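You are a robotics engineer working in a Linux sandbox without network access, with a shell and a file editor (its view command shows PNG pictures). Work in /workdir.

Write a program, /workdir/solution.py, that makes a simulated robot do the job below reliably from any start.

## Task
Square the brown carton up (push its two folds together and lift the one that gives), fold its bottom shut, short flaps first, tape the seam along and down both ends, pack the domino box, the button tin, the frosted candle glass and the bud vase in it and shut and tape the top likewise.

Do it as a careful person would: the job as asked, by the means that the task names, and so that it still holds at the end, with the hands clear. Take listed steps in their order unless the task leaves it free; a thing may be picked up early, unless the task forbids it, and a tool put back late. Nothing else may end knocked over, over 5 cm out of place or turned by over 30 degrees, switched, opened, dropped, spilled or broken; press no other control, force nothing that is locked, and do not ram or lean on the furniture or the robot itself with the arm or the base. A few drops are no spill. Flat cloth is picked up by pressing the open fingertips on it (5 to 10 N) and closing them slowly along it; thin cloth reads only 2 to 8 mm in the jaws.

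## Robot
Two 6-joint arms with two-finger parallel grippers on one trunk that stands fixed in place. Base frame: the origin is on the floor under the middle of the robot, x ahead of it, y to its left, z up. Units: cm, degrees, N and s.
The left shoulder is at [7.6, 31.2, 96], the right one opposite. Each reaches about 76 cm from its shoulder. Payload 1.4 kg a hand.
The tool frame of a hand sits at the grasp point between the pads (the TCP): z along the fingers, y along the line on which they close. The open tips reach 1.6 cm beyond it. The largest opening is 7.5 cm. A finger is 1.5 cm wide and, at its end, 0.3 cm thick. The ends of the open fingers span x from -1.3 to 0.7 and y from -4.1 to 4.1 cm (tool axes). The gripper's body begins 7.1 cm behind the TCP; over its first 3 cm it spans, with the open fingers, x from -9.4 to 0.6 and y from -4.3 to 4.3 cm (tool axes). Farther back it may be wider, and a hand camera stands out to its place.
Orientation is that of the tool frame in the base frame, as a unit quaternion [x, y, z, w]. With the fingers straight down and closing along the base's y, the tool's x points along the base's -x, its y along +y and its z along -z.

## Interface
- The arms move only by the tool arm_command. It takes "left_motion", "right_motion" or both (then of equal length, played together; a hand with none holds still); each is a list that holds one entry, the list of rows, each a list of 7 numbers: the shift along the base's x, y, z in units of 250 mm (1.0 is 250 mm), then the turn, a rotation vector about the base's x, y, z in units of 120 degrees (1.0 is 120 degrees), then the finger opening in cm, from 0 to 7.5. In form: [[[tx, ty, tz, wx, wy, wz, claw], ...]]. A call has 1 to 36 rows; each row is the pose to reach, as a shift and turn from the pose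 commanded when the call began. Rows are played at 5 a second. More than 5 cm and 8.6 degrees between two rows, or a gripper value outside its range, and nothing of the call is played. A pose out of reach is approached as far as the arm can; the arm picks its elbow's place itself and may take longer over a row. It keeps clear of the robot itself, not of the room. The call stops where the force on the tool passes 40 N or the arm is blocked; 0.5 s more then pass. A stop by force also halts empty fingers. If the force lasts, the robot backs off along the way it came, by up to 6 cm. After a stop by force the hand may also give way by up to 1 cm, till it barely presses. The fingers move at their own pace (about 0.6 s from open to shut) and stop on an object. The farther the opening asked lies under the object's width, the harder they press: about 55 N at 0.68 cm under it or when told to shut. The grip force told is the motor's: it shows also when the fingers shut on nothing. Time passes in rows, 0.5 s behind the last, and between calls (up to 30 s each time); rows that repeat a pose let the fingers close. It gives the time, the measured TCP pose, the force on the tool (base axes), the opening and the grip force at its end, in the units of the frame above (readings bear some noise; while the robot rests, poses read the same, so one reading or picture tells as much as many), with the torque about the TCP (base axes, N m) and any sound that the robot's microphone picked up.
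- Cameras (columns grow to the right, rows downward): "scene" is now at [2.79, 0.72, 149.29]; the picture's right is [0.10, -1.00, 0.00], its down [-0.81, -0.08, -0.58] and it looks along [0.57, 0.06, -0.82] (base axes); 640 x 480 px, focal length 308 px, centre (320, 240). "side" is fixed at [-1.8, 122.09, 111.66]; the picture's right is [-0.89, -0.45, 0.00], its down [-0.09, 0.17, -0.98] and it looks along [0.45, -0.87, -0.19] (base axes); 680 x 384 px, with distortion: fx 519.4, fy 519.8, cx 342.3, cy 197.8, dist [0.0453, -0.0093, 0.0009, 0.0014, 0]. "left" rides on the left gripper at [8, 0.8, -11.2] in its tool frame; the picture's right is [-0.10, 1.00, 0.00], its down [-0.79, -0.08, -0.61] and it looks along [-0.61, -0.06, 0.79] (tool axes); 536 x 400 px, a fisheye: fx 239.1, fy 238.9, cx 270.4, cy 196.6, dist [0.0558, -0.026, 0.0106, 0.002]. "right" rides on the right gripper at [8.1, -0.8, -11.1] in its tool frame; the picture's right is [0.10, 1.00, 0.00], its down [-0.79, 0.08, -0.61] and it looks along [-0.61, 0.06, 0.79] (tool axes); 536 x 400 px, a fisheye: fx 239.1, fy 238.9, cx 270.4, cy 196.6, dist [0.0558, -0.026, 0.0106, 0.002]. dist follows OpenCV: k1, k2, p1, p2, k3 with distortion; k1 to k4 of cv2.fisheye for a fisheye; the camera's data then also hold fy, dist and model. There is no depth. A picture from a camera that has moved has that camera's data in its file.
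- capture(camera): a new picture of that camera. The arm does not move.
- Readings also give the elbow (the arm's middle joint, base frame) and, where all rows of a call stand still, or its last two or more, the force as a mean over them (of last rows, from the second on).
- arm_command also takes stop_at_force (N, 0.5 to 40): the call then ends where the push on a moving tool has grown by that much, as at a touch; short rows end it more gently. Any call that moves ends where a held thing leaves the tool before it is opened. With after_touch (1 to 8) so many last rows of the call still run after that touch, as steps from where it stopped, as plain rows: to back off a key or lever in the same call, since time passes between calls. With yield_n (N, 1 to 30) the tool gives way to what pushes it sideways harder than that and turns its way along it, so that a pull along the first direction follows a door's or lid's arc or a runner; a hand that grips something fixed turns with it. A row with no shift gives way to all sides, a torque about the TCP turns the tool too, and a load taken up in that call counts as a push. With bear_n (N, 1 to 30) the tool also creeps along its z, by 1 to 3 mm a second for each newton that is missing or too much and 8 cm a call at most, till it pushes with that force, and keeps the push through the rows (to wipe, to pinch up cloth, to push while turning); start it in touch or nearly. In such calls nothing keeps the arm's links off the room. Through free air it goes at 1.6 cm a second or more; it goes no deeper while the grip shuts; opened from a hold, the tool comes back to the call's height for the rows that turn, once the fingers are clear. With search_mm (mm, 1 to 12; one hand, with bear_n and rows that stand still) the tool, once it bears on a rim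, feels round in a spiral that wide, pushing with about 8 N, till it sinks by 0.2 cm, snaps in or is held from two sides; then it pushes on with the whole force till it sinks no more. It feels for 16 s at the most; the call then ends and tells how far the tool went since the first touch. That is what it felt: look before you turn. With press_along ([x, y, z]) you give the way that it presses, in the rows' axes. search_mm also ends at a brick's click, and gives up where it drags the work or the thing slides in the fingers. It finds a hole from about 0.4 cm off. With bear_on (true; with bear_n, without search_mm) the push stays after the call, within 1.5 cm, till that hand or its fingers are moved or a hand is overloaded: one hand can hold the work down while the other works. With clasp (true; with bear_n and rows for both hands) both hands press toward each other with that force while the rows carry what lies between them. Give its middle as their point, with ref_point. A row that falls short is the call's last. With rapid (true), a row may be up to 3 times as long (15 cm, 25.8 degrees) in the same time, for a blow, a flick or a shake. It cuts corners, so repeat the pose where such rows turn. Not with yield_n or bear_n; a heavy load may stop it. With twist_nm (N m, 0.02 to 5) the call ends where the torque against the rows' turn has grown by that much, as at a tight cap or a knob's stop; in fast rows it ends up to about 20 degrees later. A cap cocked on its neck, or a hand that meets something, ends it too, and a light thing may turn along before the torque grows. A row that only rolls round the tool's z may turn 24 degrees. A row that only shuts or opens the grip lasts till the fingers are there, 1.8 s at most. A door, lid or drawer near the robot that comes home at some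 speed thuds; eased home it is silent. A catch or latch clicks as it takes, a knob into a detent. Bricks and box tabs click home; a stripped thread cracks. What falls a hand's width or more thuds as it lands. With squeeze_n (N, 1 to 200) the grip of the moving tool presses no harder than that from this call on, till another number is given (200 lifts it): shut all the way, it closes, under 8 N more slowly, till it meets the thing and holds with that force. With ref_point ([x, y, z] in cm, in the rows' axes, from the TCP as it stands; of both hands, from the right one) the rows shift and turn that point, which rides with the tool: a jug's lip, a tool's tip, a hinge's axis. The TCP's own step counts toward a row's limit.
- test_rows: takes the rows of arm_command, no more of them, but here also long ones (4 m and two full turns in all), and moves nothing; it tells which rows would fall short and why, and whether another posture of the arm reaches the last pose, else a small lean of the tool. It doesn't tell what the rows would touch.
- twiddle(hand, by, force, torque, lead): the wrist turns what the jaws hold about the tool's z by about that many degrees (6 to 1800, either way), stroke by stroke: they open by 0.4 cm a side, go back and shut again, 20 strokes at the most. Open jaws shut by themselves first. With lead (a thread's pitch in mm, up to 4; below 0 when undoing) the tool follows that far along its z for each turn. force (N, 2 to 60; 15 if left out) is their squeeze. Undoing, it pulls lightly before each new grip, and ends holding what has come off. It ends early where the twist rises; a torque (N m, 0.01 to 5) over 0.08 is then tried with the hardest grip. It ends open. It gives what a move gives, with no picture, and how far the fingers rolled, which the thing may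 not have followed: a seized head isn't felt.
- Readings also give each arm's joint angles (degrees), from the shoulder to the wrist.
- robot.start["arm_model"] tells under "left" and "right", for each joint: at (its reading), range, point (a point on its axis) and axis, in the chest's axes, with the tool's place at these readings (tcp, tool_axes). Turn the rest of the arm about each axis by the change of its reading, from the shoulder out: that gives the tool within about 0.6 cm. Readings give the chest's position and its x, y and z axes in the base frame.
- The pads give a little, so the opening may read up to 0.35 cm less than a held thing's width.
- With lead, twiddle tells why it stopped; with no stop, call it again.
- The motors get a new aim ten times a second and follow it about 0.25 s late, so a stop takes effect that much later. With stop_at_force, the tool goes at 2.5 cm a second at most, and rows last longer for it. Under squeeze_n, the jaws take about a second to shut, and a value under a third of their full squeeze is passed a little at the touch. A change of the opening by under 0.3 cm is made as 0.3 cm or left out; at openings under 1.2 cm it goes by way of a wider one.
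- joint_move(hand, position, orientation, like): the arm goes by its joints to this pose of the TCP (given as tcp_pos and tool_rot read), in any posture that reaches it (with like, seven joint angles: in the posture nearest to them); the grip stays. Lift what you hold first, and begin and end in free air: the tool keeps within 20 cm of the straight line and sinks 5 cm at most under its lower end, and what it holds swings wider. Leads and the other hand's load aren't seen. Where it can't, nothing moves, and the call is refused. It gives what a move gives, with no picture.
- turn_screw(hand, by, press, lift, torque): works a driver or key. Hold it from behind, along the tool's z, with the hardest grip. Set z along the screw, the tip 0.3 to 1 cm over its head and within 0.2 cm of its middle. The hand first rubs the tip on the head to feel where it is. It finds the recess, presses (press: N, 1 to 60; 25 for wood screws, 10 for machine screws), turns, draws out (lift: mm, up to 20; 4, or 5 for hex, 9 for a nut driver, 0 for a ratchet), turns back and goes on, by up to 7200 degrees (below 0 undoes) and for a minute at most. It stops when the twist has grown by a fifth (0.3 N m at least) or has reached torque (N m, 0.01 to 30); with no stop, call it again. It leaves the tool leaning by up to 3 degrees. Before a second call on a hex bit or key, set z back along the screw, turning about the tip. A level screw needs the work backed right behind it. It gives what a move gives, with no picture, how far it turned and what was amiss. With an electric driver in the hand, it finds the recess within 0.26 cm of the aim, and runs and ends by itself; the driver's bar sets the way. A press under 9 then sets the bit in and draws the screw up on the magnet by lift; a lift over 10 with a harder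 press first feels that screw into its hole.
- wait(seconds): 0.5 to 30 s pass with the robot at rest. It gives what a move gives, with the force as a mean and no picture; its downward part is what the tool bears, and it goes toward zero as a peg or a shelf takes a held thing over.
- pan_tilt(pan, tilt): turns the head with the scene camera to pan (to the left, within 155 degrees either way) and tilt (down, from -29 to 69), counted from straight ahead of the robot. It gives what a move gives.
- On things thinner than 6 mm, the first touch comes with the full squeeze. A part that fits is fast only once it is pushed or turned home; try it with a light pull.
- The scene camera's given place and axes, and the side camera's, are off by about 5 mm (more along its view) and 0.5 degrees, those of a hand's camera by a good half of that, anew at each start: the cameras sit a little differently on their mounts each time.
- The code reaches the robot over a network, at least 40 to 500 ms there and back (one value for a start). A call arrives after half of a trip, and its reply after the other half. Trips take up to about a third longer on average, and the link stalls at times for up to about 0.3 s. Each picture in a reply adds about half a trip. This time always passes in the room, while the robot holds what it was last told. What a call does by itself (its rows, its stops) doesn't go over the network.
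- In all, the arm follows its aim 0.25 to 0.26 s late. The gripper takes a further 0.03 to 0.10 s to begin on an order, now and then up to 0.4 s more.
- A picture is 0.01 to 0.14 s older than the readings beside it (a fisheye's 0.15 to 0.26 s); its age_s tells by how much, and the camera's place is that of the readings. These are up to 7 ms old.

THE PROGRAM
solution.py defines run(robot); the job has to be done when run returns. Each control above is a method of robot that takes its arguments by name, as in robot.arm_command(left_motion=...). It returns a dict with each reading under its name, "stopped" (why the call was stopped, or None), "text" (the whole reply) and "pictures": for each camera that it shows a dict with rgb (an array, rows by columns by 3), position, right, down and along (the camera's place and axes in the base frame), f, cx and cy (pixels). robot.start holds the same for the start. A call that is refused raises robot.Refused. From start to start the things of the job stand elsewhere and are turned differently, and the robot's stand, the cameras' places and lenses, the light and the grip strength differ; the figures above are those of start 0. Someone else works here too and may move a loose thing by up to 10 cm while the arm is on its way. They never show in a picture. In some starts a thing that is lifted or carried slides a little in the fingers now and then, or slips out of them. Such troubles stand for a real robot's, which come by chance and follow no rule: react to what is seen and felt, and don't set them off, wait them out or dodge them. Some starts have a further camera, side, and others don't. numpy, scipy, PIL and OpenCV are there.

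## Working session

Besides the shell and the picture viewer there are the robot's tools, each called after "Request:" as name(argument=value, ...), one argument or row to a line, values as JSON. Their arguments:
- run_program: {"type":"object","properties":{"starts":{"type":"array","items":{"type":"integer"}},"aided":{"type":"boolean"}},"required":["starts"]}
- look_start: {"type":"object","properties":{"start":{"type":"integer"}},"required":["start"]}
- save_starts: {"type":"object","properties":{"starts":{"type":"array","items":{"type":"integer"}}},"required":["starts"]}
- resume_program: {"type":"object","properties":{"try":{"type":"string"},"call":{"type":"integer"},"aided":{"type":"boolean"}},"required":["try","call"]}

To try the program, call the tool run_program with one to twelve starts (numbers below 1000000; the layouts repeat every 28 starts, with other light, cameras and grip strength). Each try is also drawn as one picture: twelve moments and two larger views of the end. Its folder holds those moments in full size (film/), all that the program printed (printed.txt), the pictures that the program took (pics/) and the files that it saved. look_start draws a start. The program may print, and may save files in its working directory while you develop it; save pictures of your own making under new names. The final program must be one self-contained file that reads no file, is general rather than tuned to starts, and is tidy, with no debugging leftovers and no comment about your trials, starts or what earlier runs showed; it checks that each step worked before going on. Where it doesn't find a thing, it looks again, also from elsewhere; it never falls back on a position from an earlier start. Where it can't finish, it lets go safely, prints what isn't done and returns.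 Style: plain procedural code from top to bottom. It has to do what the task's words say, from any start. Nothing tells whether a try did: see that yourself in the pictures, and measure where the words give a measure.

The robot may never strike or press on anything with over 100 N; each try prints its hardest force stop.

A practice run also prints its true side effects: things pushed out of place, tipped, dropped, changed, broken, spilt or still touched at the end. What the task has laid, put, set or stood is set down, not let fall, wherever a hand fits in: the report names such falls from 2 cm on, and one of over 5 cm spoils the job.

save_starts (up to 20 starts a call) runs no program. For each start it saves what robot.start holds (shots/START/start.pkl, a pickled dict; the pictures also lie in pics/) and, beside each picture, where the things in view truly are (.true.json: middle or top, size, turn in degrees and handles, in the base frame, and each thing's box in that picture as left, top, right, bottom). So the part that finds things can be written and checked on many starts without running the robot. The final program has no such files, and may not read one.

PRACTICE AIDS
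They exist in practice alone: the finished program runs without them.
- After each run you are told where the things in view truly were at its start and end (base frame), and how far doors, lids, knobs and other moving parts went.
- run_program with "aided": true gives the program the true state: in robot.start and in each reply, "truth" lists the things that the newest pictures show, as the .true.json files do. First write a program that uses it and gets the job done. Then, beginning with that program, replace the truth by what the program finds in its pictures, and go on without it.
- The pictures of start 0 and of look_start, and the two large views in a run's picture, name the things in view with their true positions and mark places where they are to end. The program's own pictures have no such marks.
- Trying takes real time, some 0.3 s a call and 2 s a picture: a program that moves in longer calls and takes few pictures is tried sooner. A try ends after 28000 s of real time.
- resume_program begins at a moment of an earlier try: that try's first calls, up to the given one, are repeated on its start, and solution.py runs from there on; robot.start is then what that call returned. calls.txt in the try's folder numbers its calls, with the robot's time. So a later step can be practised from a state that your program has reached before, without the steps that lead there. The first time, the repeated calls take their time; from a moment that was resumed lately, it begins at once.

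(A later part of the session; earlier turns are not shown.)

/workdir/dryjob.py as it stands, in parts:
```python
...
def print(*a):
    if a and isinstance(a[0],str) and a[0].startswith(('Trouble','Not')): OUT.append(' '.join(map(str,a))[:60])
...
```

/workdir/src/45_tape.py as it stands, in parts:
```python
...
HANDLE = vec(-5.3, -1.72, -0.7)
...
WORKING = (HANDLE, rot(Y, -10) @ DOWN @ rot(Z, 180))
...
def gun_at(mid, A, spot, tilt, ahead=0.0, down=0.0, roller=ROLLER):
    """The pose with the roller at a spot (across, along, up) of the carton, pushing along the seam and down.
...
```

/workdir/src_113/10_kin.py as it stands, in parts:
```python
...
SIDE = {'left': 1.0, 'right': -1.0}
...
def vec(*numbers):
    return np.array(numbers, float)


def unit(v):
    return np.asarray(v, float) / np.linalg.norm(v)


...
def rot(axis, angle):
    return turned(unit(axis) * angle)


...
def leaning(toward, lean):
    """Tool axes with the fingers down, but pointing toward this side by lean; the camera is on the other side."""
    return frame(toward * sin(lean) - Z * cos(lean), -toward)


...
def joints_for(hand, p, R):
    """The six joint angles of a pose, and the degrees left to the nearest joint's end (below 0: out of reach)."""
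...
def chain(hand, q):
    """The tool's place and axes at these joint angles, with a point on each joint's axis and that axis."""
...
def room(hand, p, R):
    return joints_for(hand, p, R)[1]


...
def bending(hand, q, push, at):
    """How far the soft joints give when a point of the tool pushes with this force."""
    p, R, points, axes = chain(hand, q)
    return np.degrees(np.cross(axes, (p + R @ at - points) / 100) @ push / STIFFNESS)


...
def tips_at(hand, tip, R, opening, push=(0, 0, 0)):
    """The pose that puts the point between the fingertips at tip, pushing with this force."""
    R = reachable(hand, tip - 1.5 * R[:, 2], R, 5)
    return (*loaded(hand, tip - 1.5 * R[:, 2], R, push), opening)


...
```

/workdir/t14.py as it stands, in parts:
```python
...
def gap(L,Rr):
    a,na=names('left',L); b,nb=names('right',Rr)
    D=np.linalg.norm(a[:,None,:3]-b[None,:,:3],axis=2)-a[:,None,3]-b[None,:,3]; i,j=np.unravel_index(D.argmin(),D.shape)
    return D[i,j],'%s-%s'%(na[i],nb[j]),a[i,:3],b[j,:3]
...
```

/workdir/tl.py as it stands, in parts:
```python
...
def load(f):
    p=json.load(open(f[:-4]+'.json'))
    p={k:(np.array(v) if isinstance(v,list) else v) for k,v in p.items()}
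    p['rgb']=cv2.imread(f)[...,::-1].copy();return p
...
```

```bash
cd /workdir && grep -v '^#' runs/119_start23/log.txt | cut -c1-230 | head -60
```

```text
66 34 (0, 0, 0) (1, 0, 0) right hand would fall short: row 26, 27, 28, 29, 30, 31, 32, 33, 34, 35, 36 (row 26: the arm would meet the other arm; short by 0.7 cm and 0.0 degrees; no clear posture reaches the last pose from here
66 34 (0, 0, 0) (0.7, 0, 0.7) right hand would fall short: row 25, 26, 27, 28, 29, 30, 31, 32, 33, 34, 35, 36 (row 25: the arm would meet the other arm; short by 0.4 cm and 0.0 degrees; no clear posture reaches the last pose from 
66 34 (0, 0, 5) (1, 0, 0) right hand would fall short: row 22, 23, 24, 25, 26, 27, 28, 29, 30, 31, 32, 33, 34, 35, 36 (row 22: the arm would meet the other arm; short by 0.8 cm and 0.0 degrees; no clear posture reaches the las
66 34 (0, 0, 5) (0.7, 0, 0.7) right hand would fall short: row 24, 25, 26, 27, 28, 29, 30, 31, 32, 33, 34, 35, 36 (row 24: the arm would meet the other arm; short by 0.7 cm and 0.0 degrees; no clear posture reaches the last pose f
66 34 (0, 0, 10) (1, 0, 0) right hand would fall short: row 17, 18, 19, 20, 21, 22, 23, 24, 25, 26, 27, 28, 29, 30, 31, 32, 33, 34, 35, 36 (row 17: the arm would meet the other arm; short by 0.4 cm and 0.0 degrees; no clear pos
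66 34 (0, 0, 10) (0.7, 0, 0.7) every row is in reach
66 34 (0, 3, 5) (1, 0, 0) right hand would fall short: row 23, 24, 25, 26, 27, 28, 29, 30, 31, 32, 33, 34, 35, 36 (row 23: the arm would meet the other arm; short by 0.5 cm and 0.0 degrees; no clear posture reaches the last po
66 34 (0, 3, 5) (0.7, 0, 0.7) right hand would fall short: row 24, 25, 26, 27, 28, 29, 30, 31, 32, 33, 34, 35, 36 (row 24: the arm would meet the other arm; short by 0.5 cm and 0.0 degrees; no clear posture reaches the last pose f
66 34 (0, 3, 10) (1, 0, 0) right hand would fall short: row 17, 18, 19, 20, 21, 22, 23, 24, 25, 26, 27, 28, 29, 30, 31, 32, 33, 34, 35, 36 (row 17: the arm would meet the other arm; short by 0.6 cm and 0.0 degrees; no clear pos
66 34 (0, 3, 10) (0.7, 0, 0.7) every row is in reach
66 34 (0, -5, 5) (1, 0, 0) right hand would fall short: row 25, 26, 27, 28, 29, 30, 31, 32, 33, 34, 35, 36 (row 25: the arm would meet the other arm; short by 0.6 cm and 0.0 degrees; no clear posture reaches the last pose from 
66 34 (0, -5, 5) (0.7, 0, 0.7) every row is in reach
66 34 (0, -5, 10) (1, 0, 0) right hand would fall short: row 23, 24, 25, 26, 27, 28, 29, 30, 31, 32, 33, 34, 35, 36 (row 23: the arm would meet the other arm; short by 0.7 cm and 0.0 degrees; no clear posture reaches the last po
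66 34 (0, -5, 10) (0.7, 0, 0.7) every row is in reach
66 47 (0, 0, 0) (1, 0, 0) right hand would fall short: row 36 (row 36: the arm would meet the other arm; short by 0.4 cm and 0.0 degrees; no clear posture reaches the last pose from here; it does with the tool turned by [7.0, 
66 47 (0, 0, 0) (0.7, 0, 0.7) right hand would fall short: row 36 (row 36: the arm would meet the other arm; short by 0.7 cm and 0.0 degrees; no clear posture reaches the last pose from here)
66 47 (0, 0, 5) (1, 0, 0) right hand would fall short: row 30, 31, 32, 33, 34, 35, 36 (row 30: the arm would meet the other arm; short by 0.4 cm and 0.0 degrees; no clear posture reaches the last pose from here)
66 47 (0, 0, 5) (0.7, 0, 0.7) every row is in reach
66 47 (0, 0, 10) (1, 0, 0) right hand would fall short: row 26, 27, 28, 29, 30, 31, 32, 33, 34, 35, 36 (row 26: the arm would meet the other arm; short by 0.6 cm and 0.0 degrees; no clear posture reaches the last pose from here
66 47 (0, 0, 10) (0.7, 0, 0.7) every row is in reach
66 47 (0, 3, 5) (1, 0, 0) right hand would fall short: row 32, 33, 34, 35, 36 (row 32: the arm would meet the other arm; short by 0.7 cm and 0.0 degrees; no clear posture reaches the last pose from here)
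66 47 (0, 3, 5) (0.7, 0, 0.7) every row is in reach
66 47 (0, 3, 10) (1, 0, 0) right hand would fall short: row 27, 28, 29, 30, 31, 32, 33, 34, 35, 36 (row 27: the arm would meet the other arm; short by 0.5 cm and 0.0 degrees; no clear posture reaches the last pose from here)
66 47 (0, 3, 10) (0.7, 0, 0.7) every row is in reach
66 47 (0, -5, 5) (1, 0, 0) right hand would fall short: row 33, 34, 35, 36 (row 33: the arm would meet the other arm; short by 0.6 cm and 0.0 degrees; no clear posture reaches the last pose from here; it does with the tool turn
66 47 (0, -5, 5) (0.7, 0, 0.7) every row is in reach
66 47 (0, -5, 10) (1, 0, 0) right hand would fall short: row 30, 31, 32, 33, 34, 35, 36 (row 30: the arm would meet the other arm; short by 0.6 cm and 0.0 degrees; no clear posture reaches the last pose from here)
66 47 (0, -5, 10) (0.7, 0, 0.7) every row is in reach
76 34 (0, 0, 0) (1, 0, 0) every row is in reach
76 34 (0, 0, 0) (0.7, 0, 0.7) every row is in reach
76 34 (0, 0, 5) (1, 0, 0) right hand would fall short: row 34, 35, 36 (row 34: the arm would meet the other arm; short by 0.7 cm and 0.0 degrees; no clear posture reaches the last pose from here; it does with the tool turned b
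76 34 (0, 0, 5) (0.7, 0, 0.7) every row is in reach
76 34 (0, 0, 10) (1, 0, 0) right hand would fall short: row 27, 28, 29, 30, 31, 32, 33, 34, 35, 36 (row 27: the arm would meet the other arm; short by 0.5 cm and 0.0 degrees; no clear posture reaches the last pose from here)
76 34 (0, 0, 10) (0.7, 0, 0.7) every row is in reach
76 34 (0, 3, 5) (1, 0, 0) right hand would fall short: row 36 (row 36: the arm would meet the other arm; short by 0.6 cm and 0.0 degrees; no clear posture reaches the last pose from here)
76 34 (0, 3, 5) (0.7, 0, 0.7) every row is in reach
76 34 (0, 3, 10) (1, 0, 0) right hand would fall short: row 32, 33, 34, 35, 36 (row 32: the arm would meet the other arm; short by 0.4 cm and 0.0 degrees; no clear posture reaches the last pose from here)
76 34 (0, 3, 10) (0.7, 0, 0.7) every row is in reach
76 34 (0, -5, 5) (1, 0, 0) right hand would fall short: row 33, 34, 35, 36 (row 33: the arm would meet the other arm; short by 0.6 cm and 0.0 degrees; no clear posture reaches the last pose from here; it does with the tool turn
76 34 (0, -5, 5) (0.7, 0, 0.7) every row is in reach
76 34 (0, -5, 10) (1, 0, 0) right hand would fall short: row 30, 31, 32, 33, 34, 35, 36 (row 30: the arm would meet the other arm; short by 0.6 cm and 0.0 degrees; no clear posture reaches the last pose from here)
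76 34 (0, -5, 10) (0.7, 0, 0.7) every row is in reach
76 47 (0, 0, 0) (1, 0, 0) every row is in reach
76 47 (0, 0, 0) (0.7, 0, 0.7) every row is in reach
76 47 (0, 0, 5) (1, 0, 0) every row is in reach
76 47 (0, 0, 5) (0.7, 0, 0.7) every row is in reach
76 47 (0, 0, 10) (1, 0, 0) every row is in reach
76 47 (0, 0, 10) (0.7, 0, 0.7) every row is in reach
76 47 (0, 3, 5) (1, 0, 0) every row is in reach
76 47 (0, 3, 5) (0.7, 0, 0.7) every row is in reach
76 47 (0, 3, 10) (1, 0, 0) every row is in reach
76 47 (0, 3, 10) (0.7, 0, 0.7) every row is in reach
76 47 (0, -5, 5) (1, 0, 0) every row is in reach
76 47 (0, -5, 5) (0.7, 0, 0.7) every row is in reach
76 47 (0, -5, 10) (1, 0, 0) right hand would fall short: row 36 (row 36: the arm would meet the other arm; short by 0.5 cm and 0.0 degrees; no clear posture reaches the last pose from here)
76 47 (0, -5, 10) (0.7, 0, 0.7) every row is in reach
END 18 t=67
```

```bash
cd /workdir && cat dryjob.py | head -120; cat > t15.py <<'EOF'
from t14 import *
import pickle
for L,Rr,shifts,text,le,re_ in pickle.load(open('runs/119_start23/coll.pkl','rb')):
    m=re.search(r'row (\d+)',text)
    if m:
        k=int(m.group(1))-1
        g=gap((*L,6),(Rr[0]+shifts[k],Rr[1],2.2)); print('%.1f'%g[0],g[1],g[2].round(0),g[3].round(0), chain('left',joints_for('left',*L)[0])[2][2].round(1), le)
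EOF
./py t15.py
```

```text
exec(open('/workdir/dry.py').read())
import time
OUT=[]; EDG={}
def dev_begin(r): pass
def call(*a,**k): pass
def look(): pass
def look_for(*a): EDGES.update(EDG)
def calibrate(): pass
def seen_aside(*a): return 0*Z
def grip(hand,w,f=30):
    AIM[hand]=(*AIM[hand][:2],w); return max(w,0.3)
def opening(hand): return AIM[hand][2] or (HANDLING[CUR[0]][0] if CUR[0] else 0.3)
def tape_missing(*a): return 0
def withdraw(): OUT.append('WITHDRAW')
def print(*a):
    if a and isinstance(a[0],str) and a[0].startswith(('Trouble','Not')): OUT.append(' '.join(map(str,a))[:60])
import pickle; LEAF=pickle.load(open('/workdir/leaf.pkl','rb'))
def see_carton():
    CARTON.update(GUESSES[-1] if GUESSES else {}); GUESSES.clear(); st=CARTON['stance']
    z=TABLE+(0.4 if abs(CARTON['shear'])>80 else 7.6 if st is LYING else 11.35 if st is ON_END else 5.2 if CARTON['shut'] else 12.6)
    CARTON['mid']=vec(*CARTON['mid'][:2],z)
    WORLD['carton']=(CARTON['mid'],CARTON['turn']); SIZE['carton']=(25.2,37.4,1.0) if abs(CARTON['shear'])>80 else (15.7,22.7,17.8)
    return CARTON['mid'],rot(Z,CARTON['turn'])
def picture(c): return None
def fit_carton(pic,start): return 1,1,start
def roller_astray(*a): return 0*Z
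def tips(h): return AIM[h][0]
CUR=[None]
def wrapf(n):
    f=globals()[n]
    def g(*a,**k):
        OUT.append(n[:2]+':'+CUR[0][:4] if n=='set_down' else 'draw:'+a[0][:4] if n=='draw_nearer' else 'drag')
        return f(*a,**k)
    globals()[n]=g
for n in ('set_down','draw_nearer','drag'): wrapf(n)
_take=take
def take(hand,name,p,R):
    CUR[0]=name; return _take(hand,name,p,R)
_move=move
def move(*a,**k):
    n=len(TRACK); r=_move(*a,**k)
    fs=inspect.stack(0)
    for i in range(n,len(TRACK)):
        t=list(TRACK[i]); t[0]=[f.function for f in fs[1:6]]; t[5]=[fs[1].lineno]; t.append(CUR[0]); TRACK[i]=t
    return r
def audit():
    o={}
    def put(k,v,t):
        k=(k,[f for f in t[0] if f not in('go','squeeze','grip','rise','pinch')][0])
        if v<o.get(k,(99,))[0]: o[k]=(v,t[5][0])
    for t in TRACK[::1]:
        tag,A,dev,W,held,line,cur=t
        B={h:allballs(h,A[h]) for h in SIDE}
        gunwork=any(f in tag for f in('move_gun','seal')) or held
        if held and 'tape' in tag: B['right']=np.vstack([B['right'],gun_balls(*A['right'][:2])])
        b=np.vstack(list(B.values())); low=b[b[:,2]-b[:,3]<96]
        if dev>17 and 'put_in' not in tag or dev>20: put('dev',-dev,t)
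        if min(room(h,*A[h][:2]) for h in SIDE)<1: put('room',min(room(h,*A[h][:2]) for h in SIDE),t)
        if len(low):
          for n,(m,yw) in W.items():
            if n==cur and any(f in tag for f in('take','set_down','put_in','rise','lower','let_go')) or 'draw_nearer' in tag and n in('button tin','domino box'): continue
            if n=='carton' and (not any(f in tag for f in('pack','seal')) or 'put_in' in tag or 'tape' in tag): continue
            if n=='tape gun':
                if not gunwork: put(n,bgap(low,gun_lying((m,yw))),t)
            elif n=='leaflet': put(n,gap_to_block(low,*block_of(n)),t)
            else: put(n,gap_to_block(low,vec(*m[:2],TABLE+SIZE[n][2]/2),rot(Z,yw),vec(*SIZE[n])/2),t)
        if np.linalg.norm(A['left'][0]-A['right'][0])<45: put('arms',bgap(B['left'],B['right'])+1.2,t)
        put('wall',(b[:,1]-b[:,3]).min()-EDGES['right']+3.3,t)
        put('trunk',min(gap_to_trunk(hand_balls(h,*A[h])) for h in SIDE)+1.9,t)
    return ['%s/%s@%d %.1f'%(k[0][:9],k[1],l,v) for k,(v,l) in o.items() if v<1.5]
def setup(s):
    T=truth(s); c,yaw=flat_of(s)
    sh=T.get('tall shaker',{}).get('centre') or list(vec(*T['short shaker']['centre'])+(4,-14,0))
    d,e=round((sh[0]-31.5)/5)*5,round((sh[1]-26)/5)*5
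    table(d,e); EDG.update(EDGES); reset(); OUT.clear()
    WORLD['leaflet']=LEAF[s]; PACKED.clear(); PLACES.clear(); TRIED.clear()
    for n in THINGS: WORLD[n]=(vec(*T[n]['centre']),0 if is_round(n) else T[n]['yaw'])
    A=rot(Z,yaw+90)
    CARTON.clear(); CARTON.update(mid=c-7.5*A[:,1],turn=yaw+90,shear=-FLAT,stance=LYING,shut=False,flaps=[0,0,0,0]); see_carton()
    return d,e
if __name__=='__main__':
  for s in map(int,sys.argv[1:]):
    de=setup(s); t=time.time()
    try: run(None); r='ok'
    except Trouble as x: r=str(x)
    _print(s,de,r,'%.0fs'%(time.time()-t),*[o for o in OUT if o!='se:tape'],'|',', '.join(audit()),flush=True)
1.3 fore-finger [ 31.  13. 108.] [ 28.   9. 105.] [ 27.3  15.8 107.9] [26.88, 15.79, 108.51]
3.4 fore-finger [ 31.  13. 108.] [ 28.   6. 110.] [ 27.3  15.8 107.9] [26.88, 15.79, 108.51]
1.3 fore-finger [ 31.  13. 108.] [ 29.   8. 107.] [ 27.3  15.8 107.9] [26.88, 15.79, 108.51]
5.2 fore-finger [ 31.  13. 108.] [ 27.   6. 112.] [ 27.3  15.8 107.9] [26.88, 15.79, 108.51]
4.7 fore-finger [ 31.  13. 108.] [ 26.   6. 111.] [ 27.3  15.8 107.9] [26.88, 15.79, 108.51]
1.3 fore-finger [ 31.  13. 108.] [ 26.   9. 107.] [ 27.3  15.8 107.9] [26.88, 15.79, 108.51]
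5.8 fore-finger [ 27.  16. 108.] [ 23.   7. 113.] [ 27.3  15.8 107.9] [26.88, 15.79, 108.51]
5.0 fore-finger [ 31.  13. 108.] [ 26.   6. 112.] [ 27.3  15.8 107.9] [26.88, 15.79, 108.51]
-0.7 fore-finger [ 34.  11. 108.] [ 34.   7. 107.] [ 27.3  15.8 107.9] [26.88, 15.79, 108.51]
1.1 fore-finger [ 34.  11. 108.] [ 32.   7. 111.] [ 27.3  15.8 107.9] [26.88, 15.79, 108.51]
0.9 fore-finger [ 33.  17. 108.] [ 30.  13. 105.] [ 29.2  19.2 107.9] [28.79, 19.2, 108.6]
5.3 fore-finger [ 33.  17. 108.] [ 28.   9. 111.] [ 29.2  19.2 107.9] [28.79, 19.2, 108.6]
1.8 fore-finger [ 33.  17. 108.] [ 30.  11. 107.] [ 29.2  19.2 107.9] [28.79, 19.2, 108.6]
4.8 fore-finger [ 33.  17. 108.] [ 28.  10. 111.] [ 29.2  19.2 107.9] [28.79, 19.2, 108.6]
1.1 fore-finger [ 29.  19. 108.] [ 28.  14. 107.] [ 29.2  19.2 107.9] [28.79, 19.2, 108.6]
4.2 fore-finger [ 29.  19. 108.] [ 25.  12. 111.] [ 29.2  19.2 107.9] [28.79, 19.2, 108.6]
0.3 fore-finger [ 37.  16. 108.] [ 36.  11. 107.] [ 29.2  19.2 107.9] [28.79, 19.2, 108.6]
2.8 fore-finger [ 37.  16. 108.] [ 33.  10. 111.] [ 29.2  19.2 107.9] [28.79, 19.2, 108.6]
1.1 fore-finger [ 31.  14. 108.] [ 27.  10. 106.] [ 27.4  16.2 108.1] [27.2, 16.21, 108.4]
4.1 fore-finger [ 31.  14. 108.] [ 27.   6. 110.] [ 27.4  16.2 108.1] [27.2, 16.21, 108.4]
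1.0 fore-finger [ 27.  16. 108.] [ 24.  12. 106.] [ 27.4  16.2 108.1] [27.2, 16.21, 108.4]
2.7 fore-finger [ 27.  16. 108.] [ 24.  10. 111.] [ 27.4  16.2 108.1] [27.2, 16.21, 108.4]
0.0 fore-finger [ 34.  12. 108.] [ 32.   9. 106.] [ 27.4  16.2 108.1] [27.2, 16.21, 108.4]
1.1 fore-finger [ 34.  12. 108.] [ 32.   7. 110.] [ 27.4  16.2 108.1] [27.2, 16.21, 108.4]
4.0 fore-finger [ 38.  16. 107.] [ 33.  10. 110.] [ 29.8  19.7 107.1] [29.71, 19.71, 107.29]
```

```bash
cd /workdir && cat > t15.py <<'EOF'
from t14 import *
import pickle, ns
def arm_balls2(hand,p,R,off=6.0):
    _, _, points, axes = chain(hand, joints_for(hand, p, R)[0])
    balls = [(*(points[4] + SIDE[hand] * d * axes[4]), 4.0) for d in (0.0, 4.0, 8.0)]
    fore=points[3]-points[2]
    knee=points[3]-24.5*unit(rot(axes[2],13.76)@fore)
    for a, b in ((points[3], knee), (points[2], points[1])):
        balls += [(*(a + f * (b - a)), 4.5) for f in np.linspace(0, 1, 7)]
    return np.array(balls)
import t14; t14.arm_balls=arm_balls2
if __name__=='__main__':
  for L,Rr,shifts,text,le,re_ in pickle.load(open('runs/119_start23/coll.pkl','rb')):
    m=re.search(r'row (\d+)',text)
    if m:
        k=int(m.group(1))-1
        g=gap((*L,6),(Rr[0]+shifts[k],Rr[1],2.2)); print('%.1f'%g[0],g[1],g[2].round(0),g[3].round(0))
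EOF
./py t15.py; cat dry.py | head -80
```

```text
2.4 upper-finger [ 27.  16. 108.] [ 26.   8. 107.]
3.4 fore-finger [ 32.  13. 113.] [ 28.   6. 110.]
3.0 fore-finger [ 32.  13. 113.] [ 28.   8. 109.]
3.5 fore-finger [ 32.  13. 113.] [ 28.   6. 115.]
3.6 fore-finger [ 32.  13. 113.] [ 28.   6. 112.]
1.7 upper-finger [ 27.  16. 108.] [ 26.   9. 107.]
3.9 fore-finger [ 28.  15. 114.] [ 25.   7. 115.]
4.3 fore-finger [ 28.  15. 114.] [ 25.   7. 112.]
0.5 fore-finger [ 35.  11. 112.] [ 33.   7. 109.]
-0.1 fore-finger [ 35.  11. 112.] [ 34.   6. 112.]
1.2 upper-finger [ 29.  19. 108.] [ 28.  13. 107.]
3.9 fore-finger [ 34.  17. 113.] [ 30.  10. 114.]
3.0 upper-finger [ 29.  19. 108.] [ 28.  12. 106.]
3.9 fore-finger [ 34.  17. 113.] [ 30.  10. 112.]
1.1 upper-finger [ 29.  19. 108.] [ 28.  14. 107.]
3.5 fore-finger [ 31.  19. 114.] [ 27.  11. 112.]
1.5 fore-finger [ 38.  15. 111.] [ 35.  11. 109.]
1.8 fore-finger [ 38.  15. 111.] [ 35.   9. 112.]
1.7 upper-finger [ 27.  16. 108.] [ 26.  10. 107.]
4.1 fore-finger [ 32.  13. 113.] [ 26.   7. 111.]
1.0 upper-finger [ 27.  16. 108.] [ 24.  12. 106.]
2.7 upper-finger [ 27.  16. 108.] [ 24.  10. 111.]
2.0 fore-finger [ 35.  11. 112.] [ 30.   8. 108.]
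1.0 fore-finger [ 35.  11. 112.] [ 31.   7. 111.]
3.3 fore-finger [ 35.  18. 112.] [ 32.  10. 111.]
"""kinematic dry run: perfect robot, records gaps"""
import glob,sys,inspect
from tl import truth,flat_of
exec(''.join(open(f).read() for f in sorted(glob.glob('/workdir/src/*.py'))))
np.set_printoptions(suppress=True,linewidth=200,precision=1)
_print=print
def nop(*a,**k): pass
angles=body=tell=mark=roll_log=snap=settle=print=nop
def true_aside(*a): return 0
TRACK=[]
def loaded(hand,p,R,push,at=None): return p,R
def pose(hand): return AIM[hand][:2]
def opening(hand): return max(AIM[hand][2],0.3)
def move(left=None,right=None,speed=20.,turn=38.,**how):
    tag=[f.function for f in inspect.stack(0)[1:5]]
    line=[f.lineno for f in inspect.stack(0)[1:3]]
    ways={h:w if isinstance(w,list) else [w] for h,w in (('left',left),('right',right)) if w}
    for k in range(max(map(len,ways.values()))):
        start=dict(AIM); goal={h:w[min(k,len(w)-1)] for h,w in ways.items()}
        n=int(max(rows_apart(start[h],goal[h],2.5,8) for h in ways)+.999) or 1
        for f in np.arange(1,n+1)/n:
            dev=0
            for h in ways:
                p,R=between(start[h],goal[h],f); Q=reachable(h,p,R); AIM[h]=(p,Q,goal[h][2])
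                dev=max(dev,np.linalg.norm(rotvec(Q@R.T)))
            TRACK.append((tag,dict(AIM),dev,dict(WORLD),LOAD['right'][0]>5,line))
    return 'rip'
def gun_balls(p,R):
    pts=[(4.2+2.3*cos(a),0.9+2.3*sin(a),0,2.9) for a in range(0,360,45)]+[(u,-1.72,-0.7,1.8) for u in (-13.5,-11,-8,-5,-2)]
    pts+=[(14.1,-5.1,w,1.3) for w in (-1.7,0,1.7)]+[(12.9,-2.6,w,0.8) for w in (-1.7,1.7)]+[(10,-3,w,1.5) for w in (-1.7,1.5)]
    b=np.array(pts); b[:,:3]=p+(b[:,:3]-HANDLE)@(R@WORKING[1].T).T
    return b
def gun_lying(place):
    return gun_balls(*gun_grasp(place,*WORKING))
def allballs(h,P): return np.vstack([hand_balls(h,*P[:2],P[2]),arm_balls(h,*P[:2])])
def bgap(a,b): return float((np.linalg.norm(a[:,None,:3]-b[None,:,:3],axis=2)-a[:,None,3]-b[None,:,3]).min())
def reset():
    TRACK.clear()
    for h in SIDE: AIM[h]=(vec(31,34*SIDE[h],105),leaning(X,20),7.5); LOAD[h]=EMPTY
def table(d,e):
    WORLD.clear()
    WORLD.update({'tall shaker':(vec(31.5+d,26+e),-81),'short shaker':(vec(27.5+d,40+e),-101),'tape gun':(vec(39.9+d,-40.8+e),6)})
    EDGES.update(near=18+d,right=-62+e,left=58+e,foot=63+d)
def rate(gun=False,lim=5,where=False):
    o={}
    def put(k,v,line):
        if k not in o or v<o[k][0]: o[k]=(v,line)
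    for tag,A,dev,W,held,line in TRACK:
        B={h:allballs(h,A[h]) for h in SIDE}
        if held and gun: B['right']=np.vstack([B['right'],gun_balls(*A['right'][:2])])
        b=np.vstack(list(B.values()))
        put('-dev',-dev,line); put('room',min(room(h,*A[h][:2]) for h in SIDE)+1.9,line)
        put('shaker',min(gap_to_block(b,*block_of(n)) for n in WORLD if 'shaker' in n),line)
        k=(b[:,2]<101)&(abs(b[:,1])<30)
        if k.any(): put('leaf',(((EDGES['foot']-b[k,0])*cos(30)+(b[k,2]-74)*sin(30))-b[k,3]).min(),line)
        if not gun: put('gun',bgap(b,gun_lying(W['tape gun'])),line)
        put('arms',bgap(B['left'],B['right']),line)
        put('trunk',min(gap_to_trunk(hand_balls(h,*A[h])) for h in SIDE),line)
    return ' '.join('%s %.1f%s'%(k,v,'@%d'%l[0] if where else '') for k,(v,l) in o.items() if v<(lim if k!='-dev' else -1))
```

```bash
cd /workdir && cat > t16.py <<'EOF'
from t15 import *
def cmd(P):
    q=joints_for('right',*P[:2])[0]
    load=(5.5,WORKING[1].T@(vec(3,0,0)-HANDLE))
    return (*chain('right',q+bending('right',q,load[0]*Z,load[1]))[:2],2.2)
def worst(mid,turn,across,lean,yaw=0,down=20):
    A=rot(Z,turn)
    L=tips_at('left', mid + A @ vec(across, -2, 6), leaning(-A@rot(Z,yaw)@X, lean), 6, 2.5 * A[:, 1] - down * Z)
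    g=[]
    for along,up,tilt,ah,dn in ((11,6.7,40,0,3),(12.5,6.8,39,0,0),(14.2,6.9,38,0,0),(14.2,3.8,38,0,0),(12.6,3.3,38,-7,0),(12.6,0.3,41,-7,0),(12.6,0.3,55,-3,0),(16,2,50,0,0),(16.5,7,52,0,0),(17,13,55,0,0)):
        g.append(gap(L,cmd(gun_at(mid,A,vec(1,along,up),tilt,ah,dn)))[0])
    return np.round(g,1), room('left',*L[:2]).round()
for name,x,y,t in (('17 fail',47.5,-2.2,71),('23 fail',47.5,-4.9,66),('22 fail once',46.7,-2.9,67.5),('4 ok',49.1,-2.7,75.8),('24 ok',46.3,-3.7,78.3),('16 ok',45.3,-0.1,73.4)):
    print(name,*worst(vec(x,y,86.6),t,2,34))
for opt in ((2,40),(2,44),(3,40),(2,34,-20),(2,34,20),(2,40,-20),(2,34,0,16)):
    print(opt,*worst(vec(47.5,-2.2,86.6),71,*opt))
EOF
./py t16.py
```

```text
17 fail [3.9 4.1 4.4 4.3 4.7 5.  2.8 3.9 4.2 7.5] 2.0
23 fail [2.1 2.2 2.6 2.4 3.2 3.7 1.2 2.3 2.3 5.5] 7.0
22 fail once [3.  2.9 3.2 3.  3.9 4.5 2.  2.7 3.  6.1] 2.0
4 ok [5.3 5.9 6.4 6.2 6.2 5.9 4.1 5.5 6.1 9.1] 5.0
24 ok [ 7.8  8.5  9.1  9.   8.6  8.4  6.3  8.3  8.9 11.3] 3.0
16 ok [5.1 5.4 6.2 5.6 5.6 5.8 4.3 5.2 5.5 8. ] 1.0
(2, 40) [5.1 5.1 5.5 5.4 5.8 5.9 4.2 4.9 5.4 8.6] 2.0
(2, 44) [5.8 5.8 6.1 5.9 6.6 6.6 5.  5.6 6.  8.8] 4.0
(3, 40) [5.6 5.6 6.1 5.9 6.5 6.4 4.9 5.5 5.9 9. ] 1.0
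(2, 34, -20) [3.  3.3 3.5 3.4 3.8 4.3 1.7 3.1 3.3 6.6] -2.0
(2, 34, 20) [4.3 4.4 4.7 4.5 5.1 5.6 3.2 4.2 4.4 7.3] 8.0
(2, 40, -20) [3.9 4.1 4.4 4.3 4.7 5.1 2.9 4.  4.2 7.4] -2.0
(2, 34, 0, 16) [4.  4.2 4.4 4.2 4.9 5.3 2.9 3.9 4.1 7. ] 3.0
```

```bash
cd /workdir && for r in runs/118_* runs/113_* runs/112_*; do echo $r $(grep -m1 "'bottom'" $r/log.txt | sed "s/.*'bottom'/bottom/; s/array//g" | cut -c1-90); grep -v '^#' $r/log.txt | awk '/MARK (12|13|20|21)/{m=$2; getline; if ($1=="see") {match($0,/\[[^]]*\] turn [-0-9.]*/); printf "%s:%s  ", m, substr($0,RSTART,RLENGTH)}} END{print ""}' | sed 's/ 86.6//g; s/ 79.1//g; s/ turn//g' | cut -c1-420; done
```

```text
runs/118_start16 bottom: (([46., 0.]), 76.0), 'top': (([43.1, 2. ]), 78.0)}
12:[42.  -3.6] 2.6  12:[44.9  0. ] 74.5  12:[45.1  0. ] 73.9  12:[45.3 -0.2] 74.7  13:[45.3 -0.2] 74.3  13:[45.4 -0.2] 74.3  13:[45.3 -0.1] 73.4  20:[44.4 -3.8] -0.2  20:[42.1  2.1] 76.1  20:[42.5  2.9] 76.3  20:[42.5  2.9] 76.3  21:[42.4  3. ] 76.1  21:[42.5  2.9] 76.3  
runs/118_start17 bottom: (([47.1, -3.3]), np.float64(72.7)), 'top': (([43.1, 2. ]), 78.0)}
12:[41.7 -2.5] 2.2  12:[46.8 -2.7] 72.0  12:[47.5 -2.5] 72.3  12:[47.6 -2.4] 71.8  13:[47.6 -2.4] 71.6  13:[47.6 -2.4] 71.6  13:[47.5 -2.2] 71.4  13:[47.6 -2.1] 70.5  13:[47.8 -2. ] 70.8  13:[47.8 -2. ] 70.6  13:[47.9 -2. ] 70.5  13:[48.  -1.9] 70.5  
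runs/118_start22 bottom: (([47.3, -3.6]), np.float64(72.4)), 'top': (([43.1, 2. ]), 78.0)}
12:[42.4 -3.8] 0.6  12:[46.5 -3.1] 70.9  12:[46.3 -3.6] 68.7  12:[46.7 -3. ] 68.3  13:[46.7 -3. ] 68.5  13:[46.7 -3. ] 68.7  13:[46.8 -2.9] 67.5  13:[46.9 -2.7] 67.2  20:[44.1 -5. ] -9.0  20:[42.6  2.9] 75.0  20:[43.   4. ] 76.1  20:[42.9  4.1] 75.0  21:[42.9  4.1] 74.8  21:[43.7  3.4] 75.4  21:[43.6  3.4] 75.0  21:[43.7  3.4] 75.0  21:[43.7  3.4] 75.4  21:[43.6  3.5] 75.4  21:[43.7  3.5] 75.0  21:[43.6  3.5] 75.0  2
runs/118_start23 bottom: (([47.8, -4.5]), np.float64(71.5)), 'top': (([43.1, 2. ]), 78.0)}
12:[42.6 -3.3] 1.9  12:[47.1 -4.2] 68.1  12:[47.3 -4.7] 66.6  12:[47.4 -5.1] 67.4  13:[47.4 -5.1] 66.8  13:[47.4 -5.1] 66.6  13:[47.5 -5. ] 66.1  13:[47.7 -5. ] 65.9  13:[48.  -4.9] 65.1  13:[48.3 -4.8] 64.9  
runs/118_start24 bottom: (([47.5, -3.9]), np.float64(72.1)), 'top': (([43.1, 2. ]), 78.0)}
12:[42.7 -4.8] 6.2  12:[46.1 -4.1] 72.7  12:[46.8 -4.2] 74.5  12:[46.5 -4. ] 78.8  13:[46.5 -4. ] 78.7  13:[46.5 -4. ] 78.5  13:[46.5 -3.8] 78.1  20:[43.8 -5.4] 7.9  20:[41.9  1.8] 77.1  20:[42.4  2.9] 79.3  20:[42.4  2.9] 80.4  21:[42.4  2.9] 80.1  21:[42.5  2.9] 80.4  
runs/118_start4 bottom: (([47.6, -4.1]), np.float64(71.89999999999999)), 'top': (([43.1, 2. ]), 78.0)}
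12:[42.8 -2.2] 6.4  12:[49.  -2.6] 73.8  12:[49.2 -2.6] 73.8  12:[49.1 -3.1] 76.2  13:[49.  -3.1] 76.6  13:[49.  -3.1] 76.8  13:[49.1 -2.7] 76.2  20:[46.  -5.1] 0.4  20:[43.9  4.4] 79.5  20:[43.2  4.8] 82.3  20:[43.4  4.9] 83.6  20:[43.2  4.7] 83.2  20:[43.3  4.7] 83.2  20:[43.2  4.8] 84.0  20:[43.2  5. ] 84.4  20:[43.4  4.9] 83.6  20:[43.4  4.6] 83.6  
runs/113_start10 bottom: (([46., 0.]), 76.0), 'top': (([44.5, 0.9]), np.float64(76.9))}
12:[40.6 -4.1] 10.9  12:[45.4 -0.6] 76.9  12:[45.8 -0.5] 78.1  12:[45.8 -0.2] 78.1  13:[45.8 -0.2] 77.9  13:[45.8 -0.2] 77.9  13:[47.1 -0.4] 80.1  13:[47.1 -0.3] 80.3  13:[47.4 -0.9] 83.1  20:[43.4 -5.9] -0.4  20:[44.  -0.8] 76.3  20:[44.1  0.1] 77.1  20:[44.1  0. ] 75.6  21:[44.1  0. ] 75.6  21:[44.2  0. ] 76.2  
runs/113_start13 bottom: (([46., 0.]), 76.0), 'top': (([44.5, 1.4]), np.float64(77.4))}
12:[42.2 -3.8] 0.4  12:[46.5  0.2] 71.9  12:[46.6  0.7] 71.3  12:[46.7  0.1] 74.3  13:[46.7  0.1] 74.3  13:[46.7  0.1] 74.3  13:[46.6  0.2] 73.2  20:[42.8 -3.4] 1.7  20:[45.2  1.3] 72.9  20:[45.9  1.8] 75.3  20:[45.9  1.8] 75.0  21:[45.9  1.8] 75.2  21:[45.9  1.8] 75.5  
runs/113_start15 bottom: (([46., 0.]), 76.0), 'top': (([43.1, 2. ]), 78.0)}
12:[42.6 -2.7] 9.6  12:[44.5 -0.2] 77.3  12:[44.6 -0.4] 79.0  12:[44.2  0.2] 79.4  13:[44.2  0.2] 79.4  13:[44.2  0.2] 79.8  13:[44.2  0.4] 78.8  20:[40.9 -4.5] 10.1  20:[41.9  1.4] 78.0  20:[42.4  2.3] 81.6  20:[42.7  2.3] 84.2  21:[42.7  2.3] 84.0  21:[42.7  2.4] 84.0  21:[42.7  2.4] 84.4  21:[42.7  2.4] 84.4  
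runs/113_start21 bottom: (([47.2, -3.5]), np.float64(72.5)), 'top': (([43.1, 2. ]), 78.0)}

runs/113_start26 bottom: (([46., 0.]), 76.0), 'top': (([43.1, 2. ]), 78.0)}
12:[42.6 -1.6] 5.6  12:[47.4  0.6] 74.9  12:[47.8  1. ] 74.7  12:[48.4 -0.8] 75.2  13:[48.5 -0.8] 75.1  13:[48.5 -0.8] 75.2  13:[45.8 -2.3] 73.0  13:[43.1 -3.8] 70.2  13:[39.9 -5.6] 65.7  13:[46.4 -0.6] 77.3  13:[46.3 -0.6] 77.1  13:[40.8 -2.8] 62.5  13:[45.9 -0.6] 78.1  13:[37.8 -4.8] 49.4  13:[46.  -0.6] 78.4  
runs/113_start9 bottom: (([46., 0.]), 76.0), 'top': (([43.1, 2. ]), 78.0)}
12:[42.8 -4.5] 4.1  12:[46.   0.6] 77.3  12:[46.2  0.9] 77.9  12:[46.2  0.3] 77.3  13:[46.2  0.3] 77.3  13:[46.2  0.3] 77.7  13:[46.4  0.5] 77.5  20:[45.8 -4.2] -2.6  20:[43.7  2.4] 78.2  20:[43.7  2.5] 77.8  20:[43.7  2.6] 77.4  21:[43.7  2.6] 77.4  21:[43.9  2.6] 78.0  
runs/112_start1 bottom: (([48.1, -5. ]), np.float64(71.0)), 'top': (([43.1, 2. ]), 78.0)}
12:[42.9 -3.5] 6.6  12:[47.9 -5.1] 71.9  12:[48.5 -5. ] 73.4  12:[48.1 -5.6] 77.6  13:[48.1 -5.6] 77.6  13:[48.1 -5.6] 77.6  13:[48.  -5. ] 77.4  20:[44.6 -5.5] 4.5  20:[43.1  1.9] 78.2  20:[43.2  2.2] 78.6  20:[43.2  2.2]  21:[43.2  2.2] 78.9  21:[43.4  2.2]  
runs/112_start10 bottom: (([46., 0.]), 76.0), 'top': (([44.5, 0.9]), np.float64(76.9))}
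12:[41.6 -2.9] 9.4  12:[45.8 -0.6] 76.0  12:[45.8 -0.5] 77.1  12:[46.  -0.3] 76.8  13:[46.  -0.2] 76.8  13:[46.  -0.3] 76.6  13:[39.  -2.3] 55.6  13:[46.2 -0.1] 76.9  13:[38.8 -2.1] 52.8  13:[46.4  0. ] 77.5  13:[46.4  0. ] 77.1  13:[46.8  0.2] 79.4  13:[46.  -9.7] 59.5  13:[46.7 -0.4] 76.0  13:[46.7 -0.4] 76.0  
runs/112_start15 bottom: (([46., 0.]), 76.0), 'top': (([43.1, 2. ]), 78.0)}
12:[42.7 -1.9] 9.9  12:[45.  -0.2] 77.5  12:[45.6 -0.1] 79.0  12:[45.6  1.1] 78.2  13:[45.6  1.1] 78.8  13:[45.6  1.1] 78.4  13:[45.9  1.4] 80.1  13:[45.9  1.3] 80.5  13:[46.   1.3] 79.9  13:[46.   1.3] 80.1  13:[46.1  1.3] 79.9  13:[46.2  1.1] 80.1  13:[46.2  1.2] 80.3  13:[46.3  1.2] 79.6  13:[46.2  1.2] 79.8  
runs/112_start19 bottom: (([48.1, -4.9]), np.float64(71.1)), 'top': (([48.1, -4.9]), np.float64(71.1))}
12:[41.6 -7.9] 2.2  12:[46.9 -5.8] 68.5  12:[46.6 -5.8] 69.0  12:[46.3 -6.7] 74.3  13:[46.3 -6.7] 74.3  13:[46.3 -6.7] 74.3  13:[46.3 -6.5] 74.1  13:[46.2 -6.9] 74.7  13:[46.4 -7.2] 75.0  20:[43.8 -6.2] 0.4  20:[47.1 -5.8] 68.8  20:[47.6 -4.8] 70.2  20:[47.6 -5. ] 72.8  21:[47.6 -5.1] 72.8  21:[47.7 -5.1] 72.6  21:[47.7 -5.1] 72.6  21:[47.7 -5.1] 72.6  21:[47.7 -5.1] 72.6  
runs/112_start2 bottom: (([46., 0.]), 76.0), 'top': (([45., 2.]), 78.0)}
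12:[41.8 -5.1] 3.6  12:[45.3  0.4] 76.0  12:[45.5  0.6] 77.1  12:[45.8  1. ] 79.0  13:[45.7  1. ] 78.4  13:[45.7  1. ] 78.6  13:[45.6  0.9] 77.7  20:[45.  -4.7] 5.6  20:[44.4  2.6] 77.2  20:[44.7  3.2] 78.8  20:[44.8  3.2] 79.3  21:[44.8  3.2]  21:[44.9  3.2] 79.5  
runs/112_start9 bottom: (([46., 0.]), 76.0), 'top': (([43.1, 2. ]), 78.0)}
```

```bash
cd /workdir && cat > t17.py <<'EOF'
from t16 import *
print()
def far(mid,turn):
    A=rot(Z,turn); o=[]
    for along,up,tilt,ah,dn in ((-15,8,78,0,0),(-14.5,-0.8,84,0,0),(-12.6,-0.8,84,7,0),(-12.6,4,84,7,0),(-12.6,7,83,1.5,0),(-9.6,6.9,80,0,0.5)):
        P=gun_at(mid,A,vec(0,along,up),tilt,ah,dn); C=cmd(P)
        nose=(P[1]@WORKING[1].T)[:,0]
        o.append('%.0f/%.0f/%.0f'%(joints_for('right',*C[:2])[0][2],room('right',*C[:2]),np.degrees(np.arcsin(-nose[2]))))
    near=min(room('right',*cmd(gun_at(mid,A,vec(0,a,u),t,ah,dn))[:2]) for a,u,t,ah,dn in ((11,6.7,40,0,3),(10.2,6.7,41,0,8),(14.2,3.8,38,0,0),(12.6,0.3,41,-7,0),(12.6,0.3,55,-3,0),(16,2,50,0,0),(17,13,55,0,0)))
    return o,'near %.0f'%near
for z,pl in ((86.6,((47.8,-4.5),(46,0),(50,-3),(48.5,2),(45,-6),(43.5,0))),(79.1,((43.1,2),(46,4),(48,2),(48.1,-4.9),(41,0)))):
  for x,y in pl:
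    for t in (73,78,84):
        print(z,x,y,t,worst(vec(x,y,z),t,2,34)[0][[0,1,6,7]],*far(vec(x,y,z),t))
EOF
./py t17.py | tail -33
```

```text
86.6 47.8 -4.5 73 [5.  5.4 3.8 5.2] ['49/25/76', '58/24/84', '68/16/74', '56/16/74', '49/24/87', '67/28/81'] near 22
86.6 47.8 -4.5 78 [7.2 8.  5.8 7.6] ['49/24/72', '48/20/83', '58/12/73', '49/13/76', '49/21/83', '59/23/81'] near 18
86.6 47.8 -4.5 84 [ 9.8 10.6  7.9 10.2] ['48/20/68', '48/17/78', '49/8/74', '49/10/80', '47/17/79', '49/18/80'] near 16
86.6 46 0 73 [4.6 4.8 3.8 4.8] ['50/26/78', '64/29/84', '73/22/74', '62/22/75', '54/29/87', '71/34/81'] near 28
86.6 46 0 78 [6.9 7.1 5.6 7.2] ['47/23/75', '54/25/84', '65/17/74', '52/17/74', '48/24/85', '64/29/81'] near 24
86.6 46 0 84 [9.4 9.7 7.4 9.4] ['49/24/70', '47/21/81', '52/12/73', '48/14/78', '48/22/81', '53/23/81'] near 19
86.6 50 -3 73 [3.8 4.2 2.7 3.8] ['46/23/72', '47/23/83', '56/18/74', '50/19/77', '49/25/81', '57/29/81'] near 26
86.6 50 -3 78 [6.  6.5 4.6 6.1] ['48/24/68', '49/23/78', '50/14/75', '50/16/81', '47/23/79', '49/25/80'] near 22
86.6 50 -3 84 [8.6 9.4 7.  8.9] ['30/6/68', '47/19/74', '50/11/80', '45/12/84', '33/9/78', '48/20/76'] near 19
86.6 48.5 2 73 [3.1 3.3 2.5 3.2] ['47/23/73', '49/25/84', '60/23/75', '49/24/76', '47/23/83', '59/35/81'] near 34
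86.6 48.5 2 78 [5.3 5.6 4.4 5.4] ['48/24/69', '47/24/80', '49/19/74', '48/21/80', '47/23/79', '50/26/81'] near 29
86.6 48.5 2 84 [7.9 8.3 6.4 8. ] ['36/12/68', '48/24/75', '48/15/79', '49/17/84', '39/15/77', '48/25/77'] near 24
86.6 45 -6 73 [6.6 7.2 5.2 7.1] ['58/25/78', '71/23/84', '80/15/73', '69/15/74', '61/22/88', '77/27/81'] near 18
86.6 45 -6 78 [8.7 9.6 7.  9.3] ['48/20/78', '62/18/84', '72/11/73', '60/11/73', '51/18/88', '71/22/81'] near 15
86.6 45 -6 84 [11.2 12.1  9.1 11.8] ['48/17/73', '50/14/83', '59/7/72', '51/7/75', '47/14/84', '60/17/81'] near 12
86.6 43.5 0 73 [5.3 5.8 5.  5.3] ['62/32/78', '74/30/84', '82/22/75', '72/22/75', '65/30/87', '79/35/81'] near 27
86.6 43.5 0 78 [7.4 7.7 6.7 7.5] ['53/28/78', '66/25/84', '75/18/74', '64/18/74', '56/25/87', '73/30/81'] near 22
86.6 43.5 0 84 [10.2 10.4  8.2 10.2] ['48/23/75', '54/20/84', '65/13/73', '52/13/74', '48/20/86', '65/24/81'] near 18
79.1 43.1 2 73 [6.2 4.9 7.4 5.5] ['80/35/78', '85/32/84', '93/25/74', '87/25/75', '82/32/87', '94/38/81'] near 18
79.1 43.1 2 78 [8.5 7.2 8.8 7.9] ['73/30/78', '78/28/84', '86/20/74', '80/20/74', '75/27/87', '89/33/81'] near 14
79.1 43.1 2 84 [11.2 10.   9.4 10.6] ['63/25/78', '68/23/84', '77/15/73', '70/15/73', '65/22/88', '82/27/81'] near 11
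79.1 46 4 73 [4.  2.9 4.9 3.2] ['67/36/78', '72/33/84', '80/26/75', '74/26/75', '69/33/87', '83/39/81'] near 18
79.1 46 4 78 [6.4 5.2 6.9 5.6] ['58/31/78', '63/29/84', '73/21/74', '66/21/74', '60/28/87', '77/34/81'] near 14
79.1 46 4 84 [9.2 8.1 8.1 8.5] ['47/23/77', '50/24/84', '62/16/73', '53/16/74', '47/23/88', '69/28/81'] near 10
79.1 48 2 73 [3.4 3.3 3.5 3.1] ['60/33/78', '65/31/84', '75/23/74', '68/23/75', '62/30/87', '78/36/81'] near 15
79.1 48 2 78 [6.  5.4 5.7 5.6] ['50/26/78', '55/26/84', '66/19/74', '58/19/74', '52/26/87', '72/31/81'] near 12
79.1 48 2 84 [9.  8.1 7.2 8.6] ['47/24/74', '49/22/81', '53/13/73', '50/14/75', '50/22/84', '63/25/81'] near 9
79.1 48.1 -4.9 73 [6.  5.9 4.2 5.6] ['65/26/78', '69/23/84', '79/16/73', '72/16/73', '67/23/88', '83/28/81'] near 11
79.1 48.1 -4.9 78 [8.3 8.1 5.9 8. ] ['55/21/78', '60/19/84', '71/12/72', '63/12/73', '57/19/88', '76/23/81'] near 7
79.1 48.1 -4.9 84 [10.9 10.6  7.8 10.8] ['49/17/75', '47/15/83', '58/7/72', '51/7/73', '48/14/86', '67/17/81'] near 3
79.1 41 0 73 [8.  6.8 9.2 7.4] ['88/33/78', '94/30/84', '101/23/74', '95/23/74', '90/30/87', '101/36/81'] near 18
79.1 41 0 78 [10.2  9.1  9.8  9.6] ['82/28/78', '87/26/84', '95/19/73', '89/19/74', '84/26/88', '96/31/81'] near 12
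79.1 41 0 84 [12.9 11.8 10.2 12.4] ['73/23/78', '78/21/84', '87/14/72', '80/14/73', '75/20/88', '90/25/81'] near 5
```

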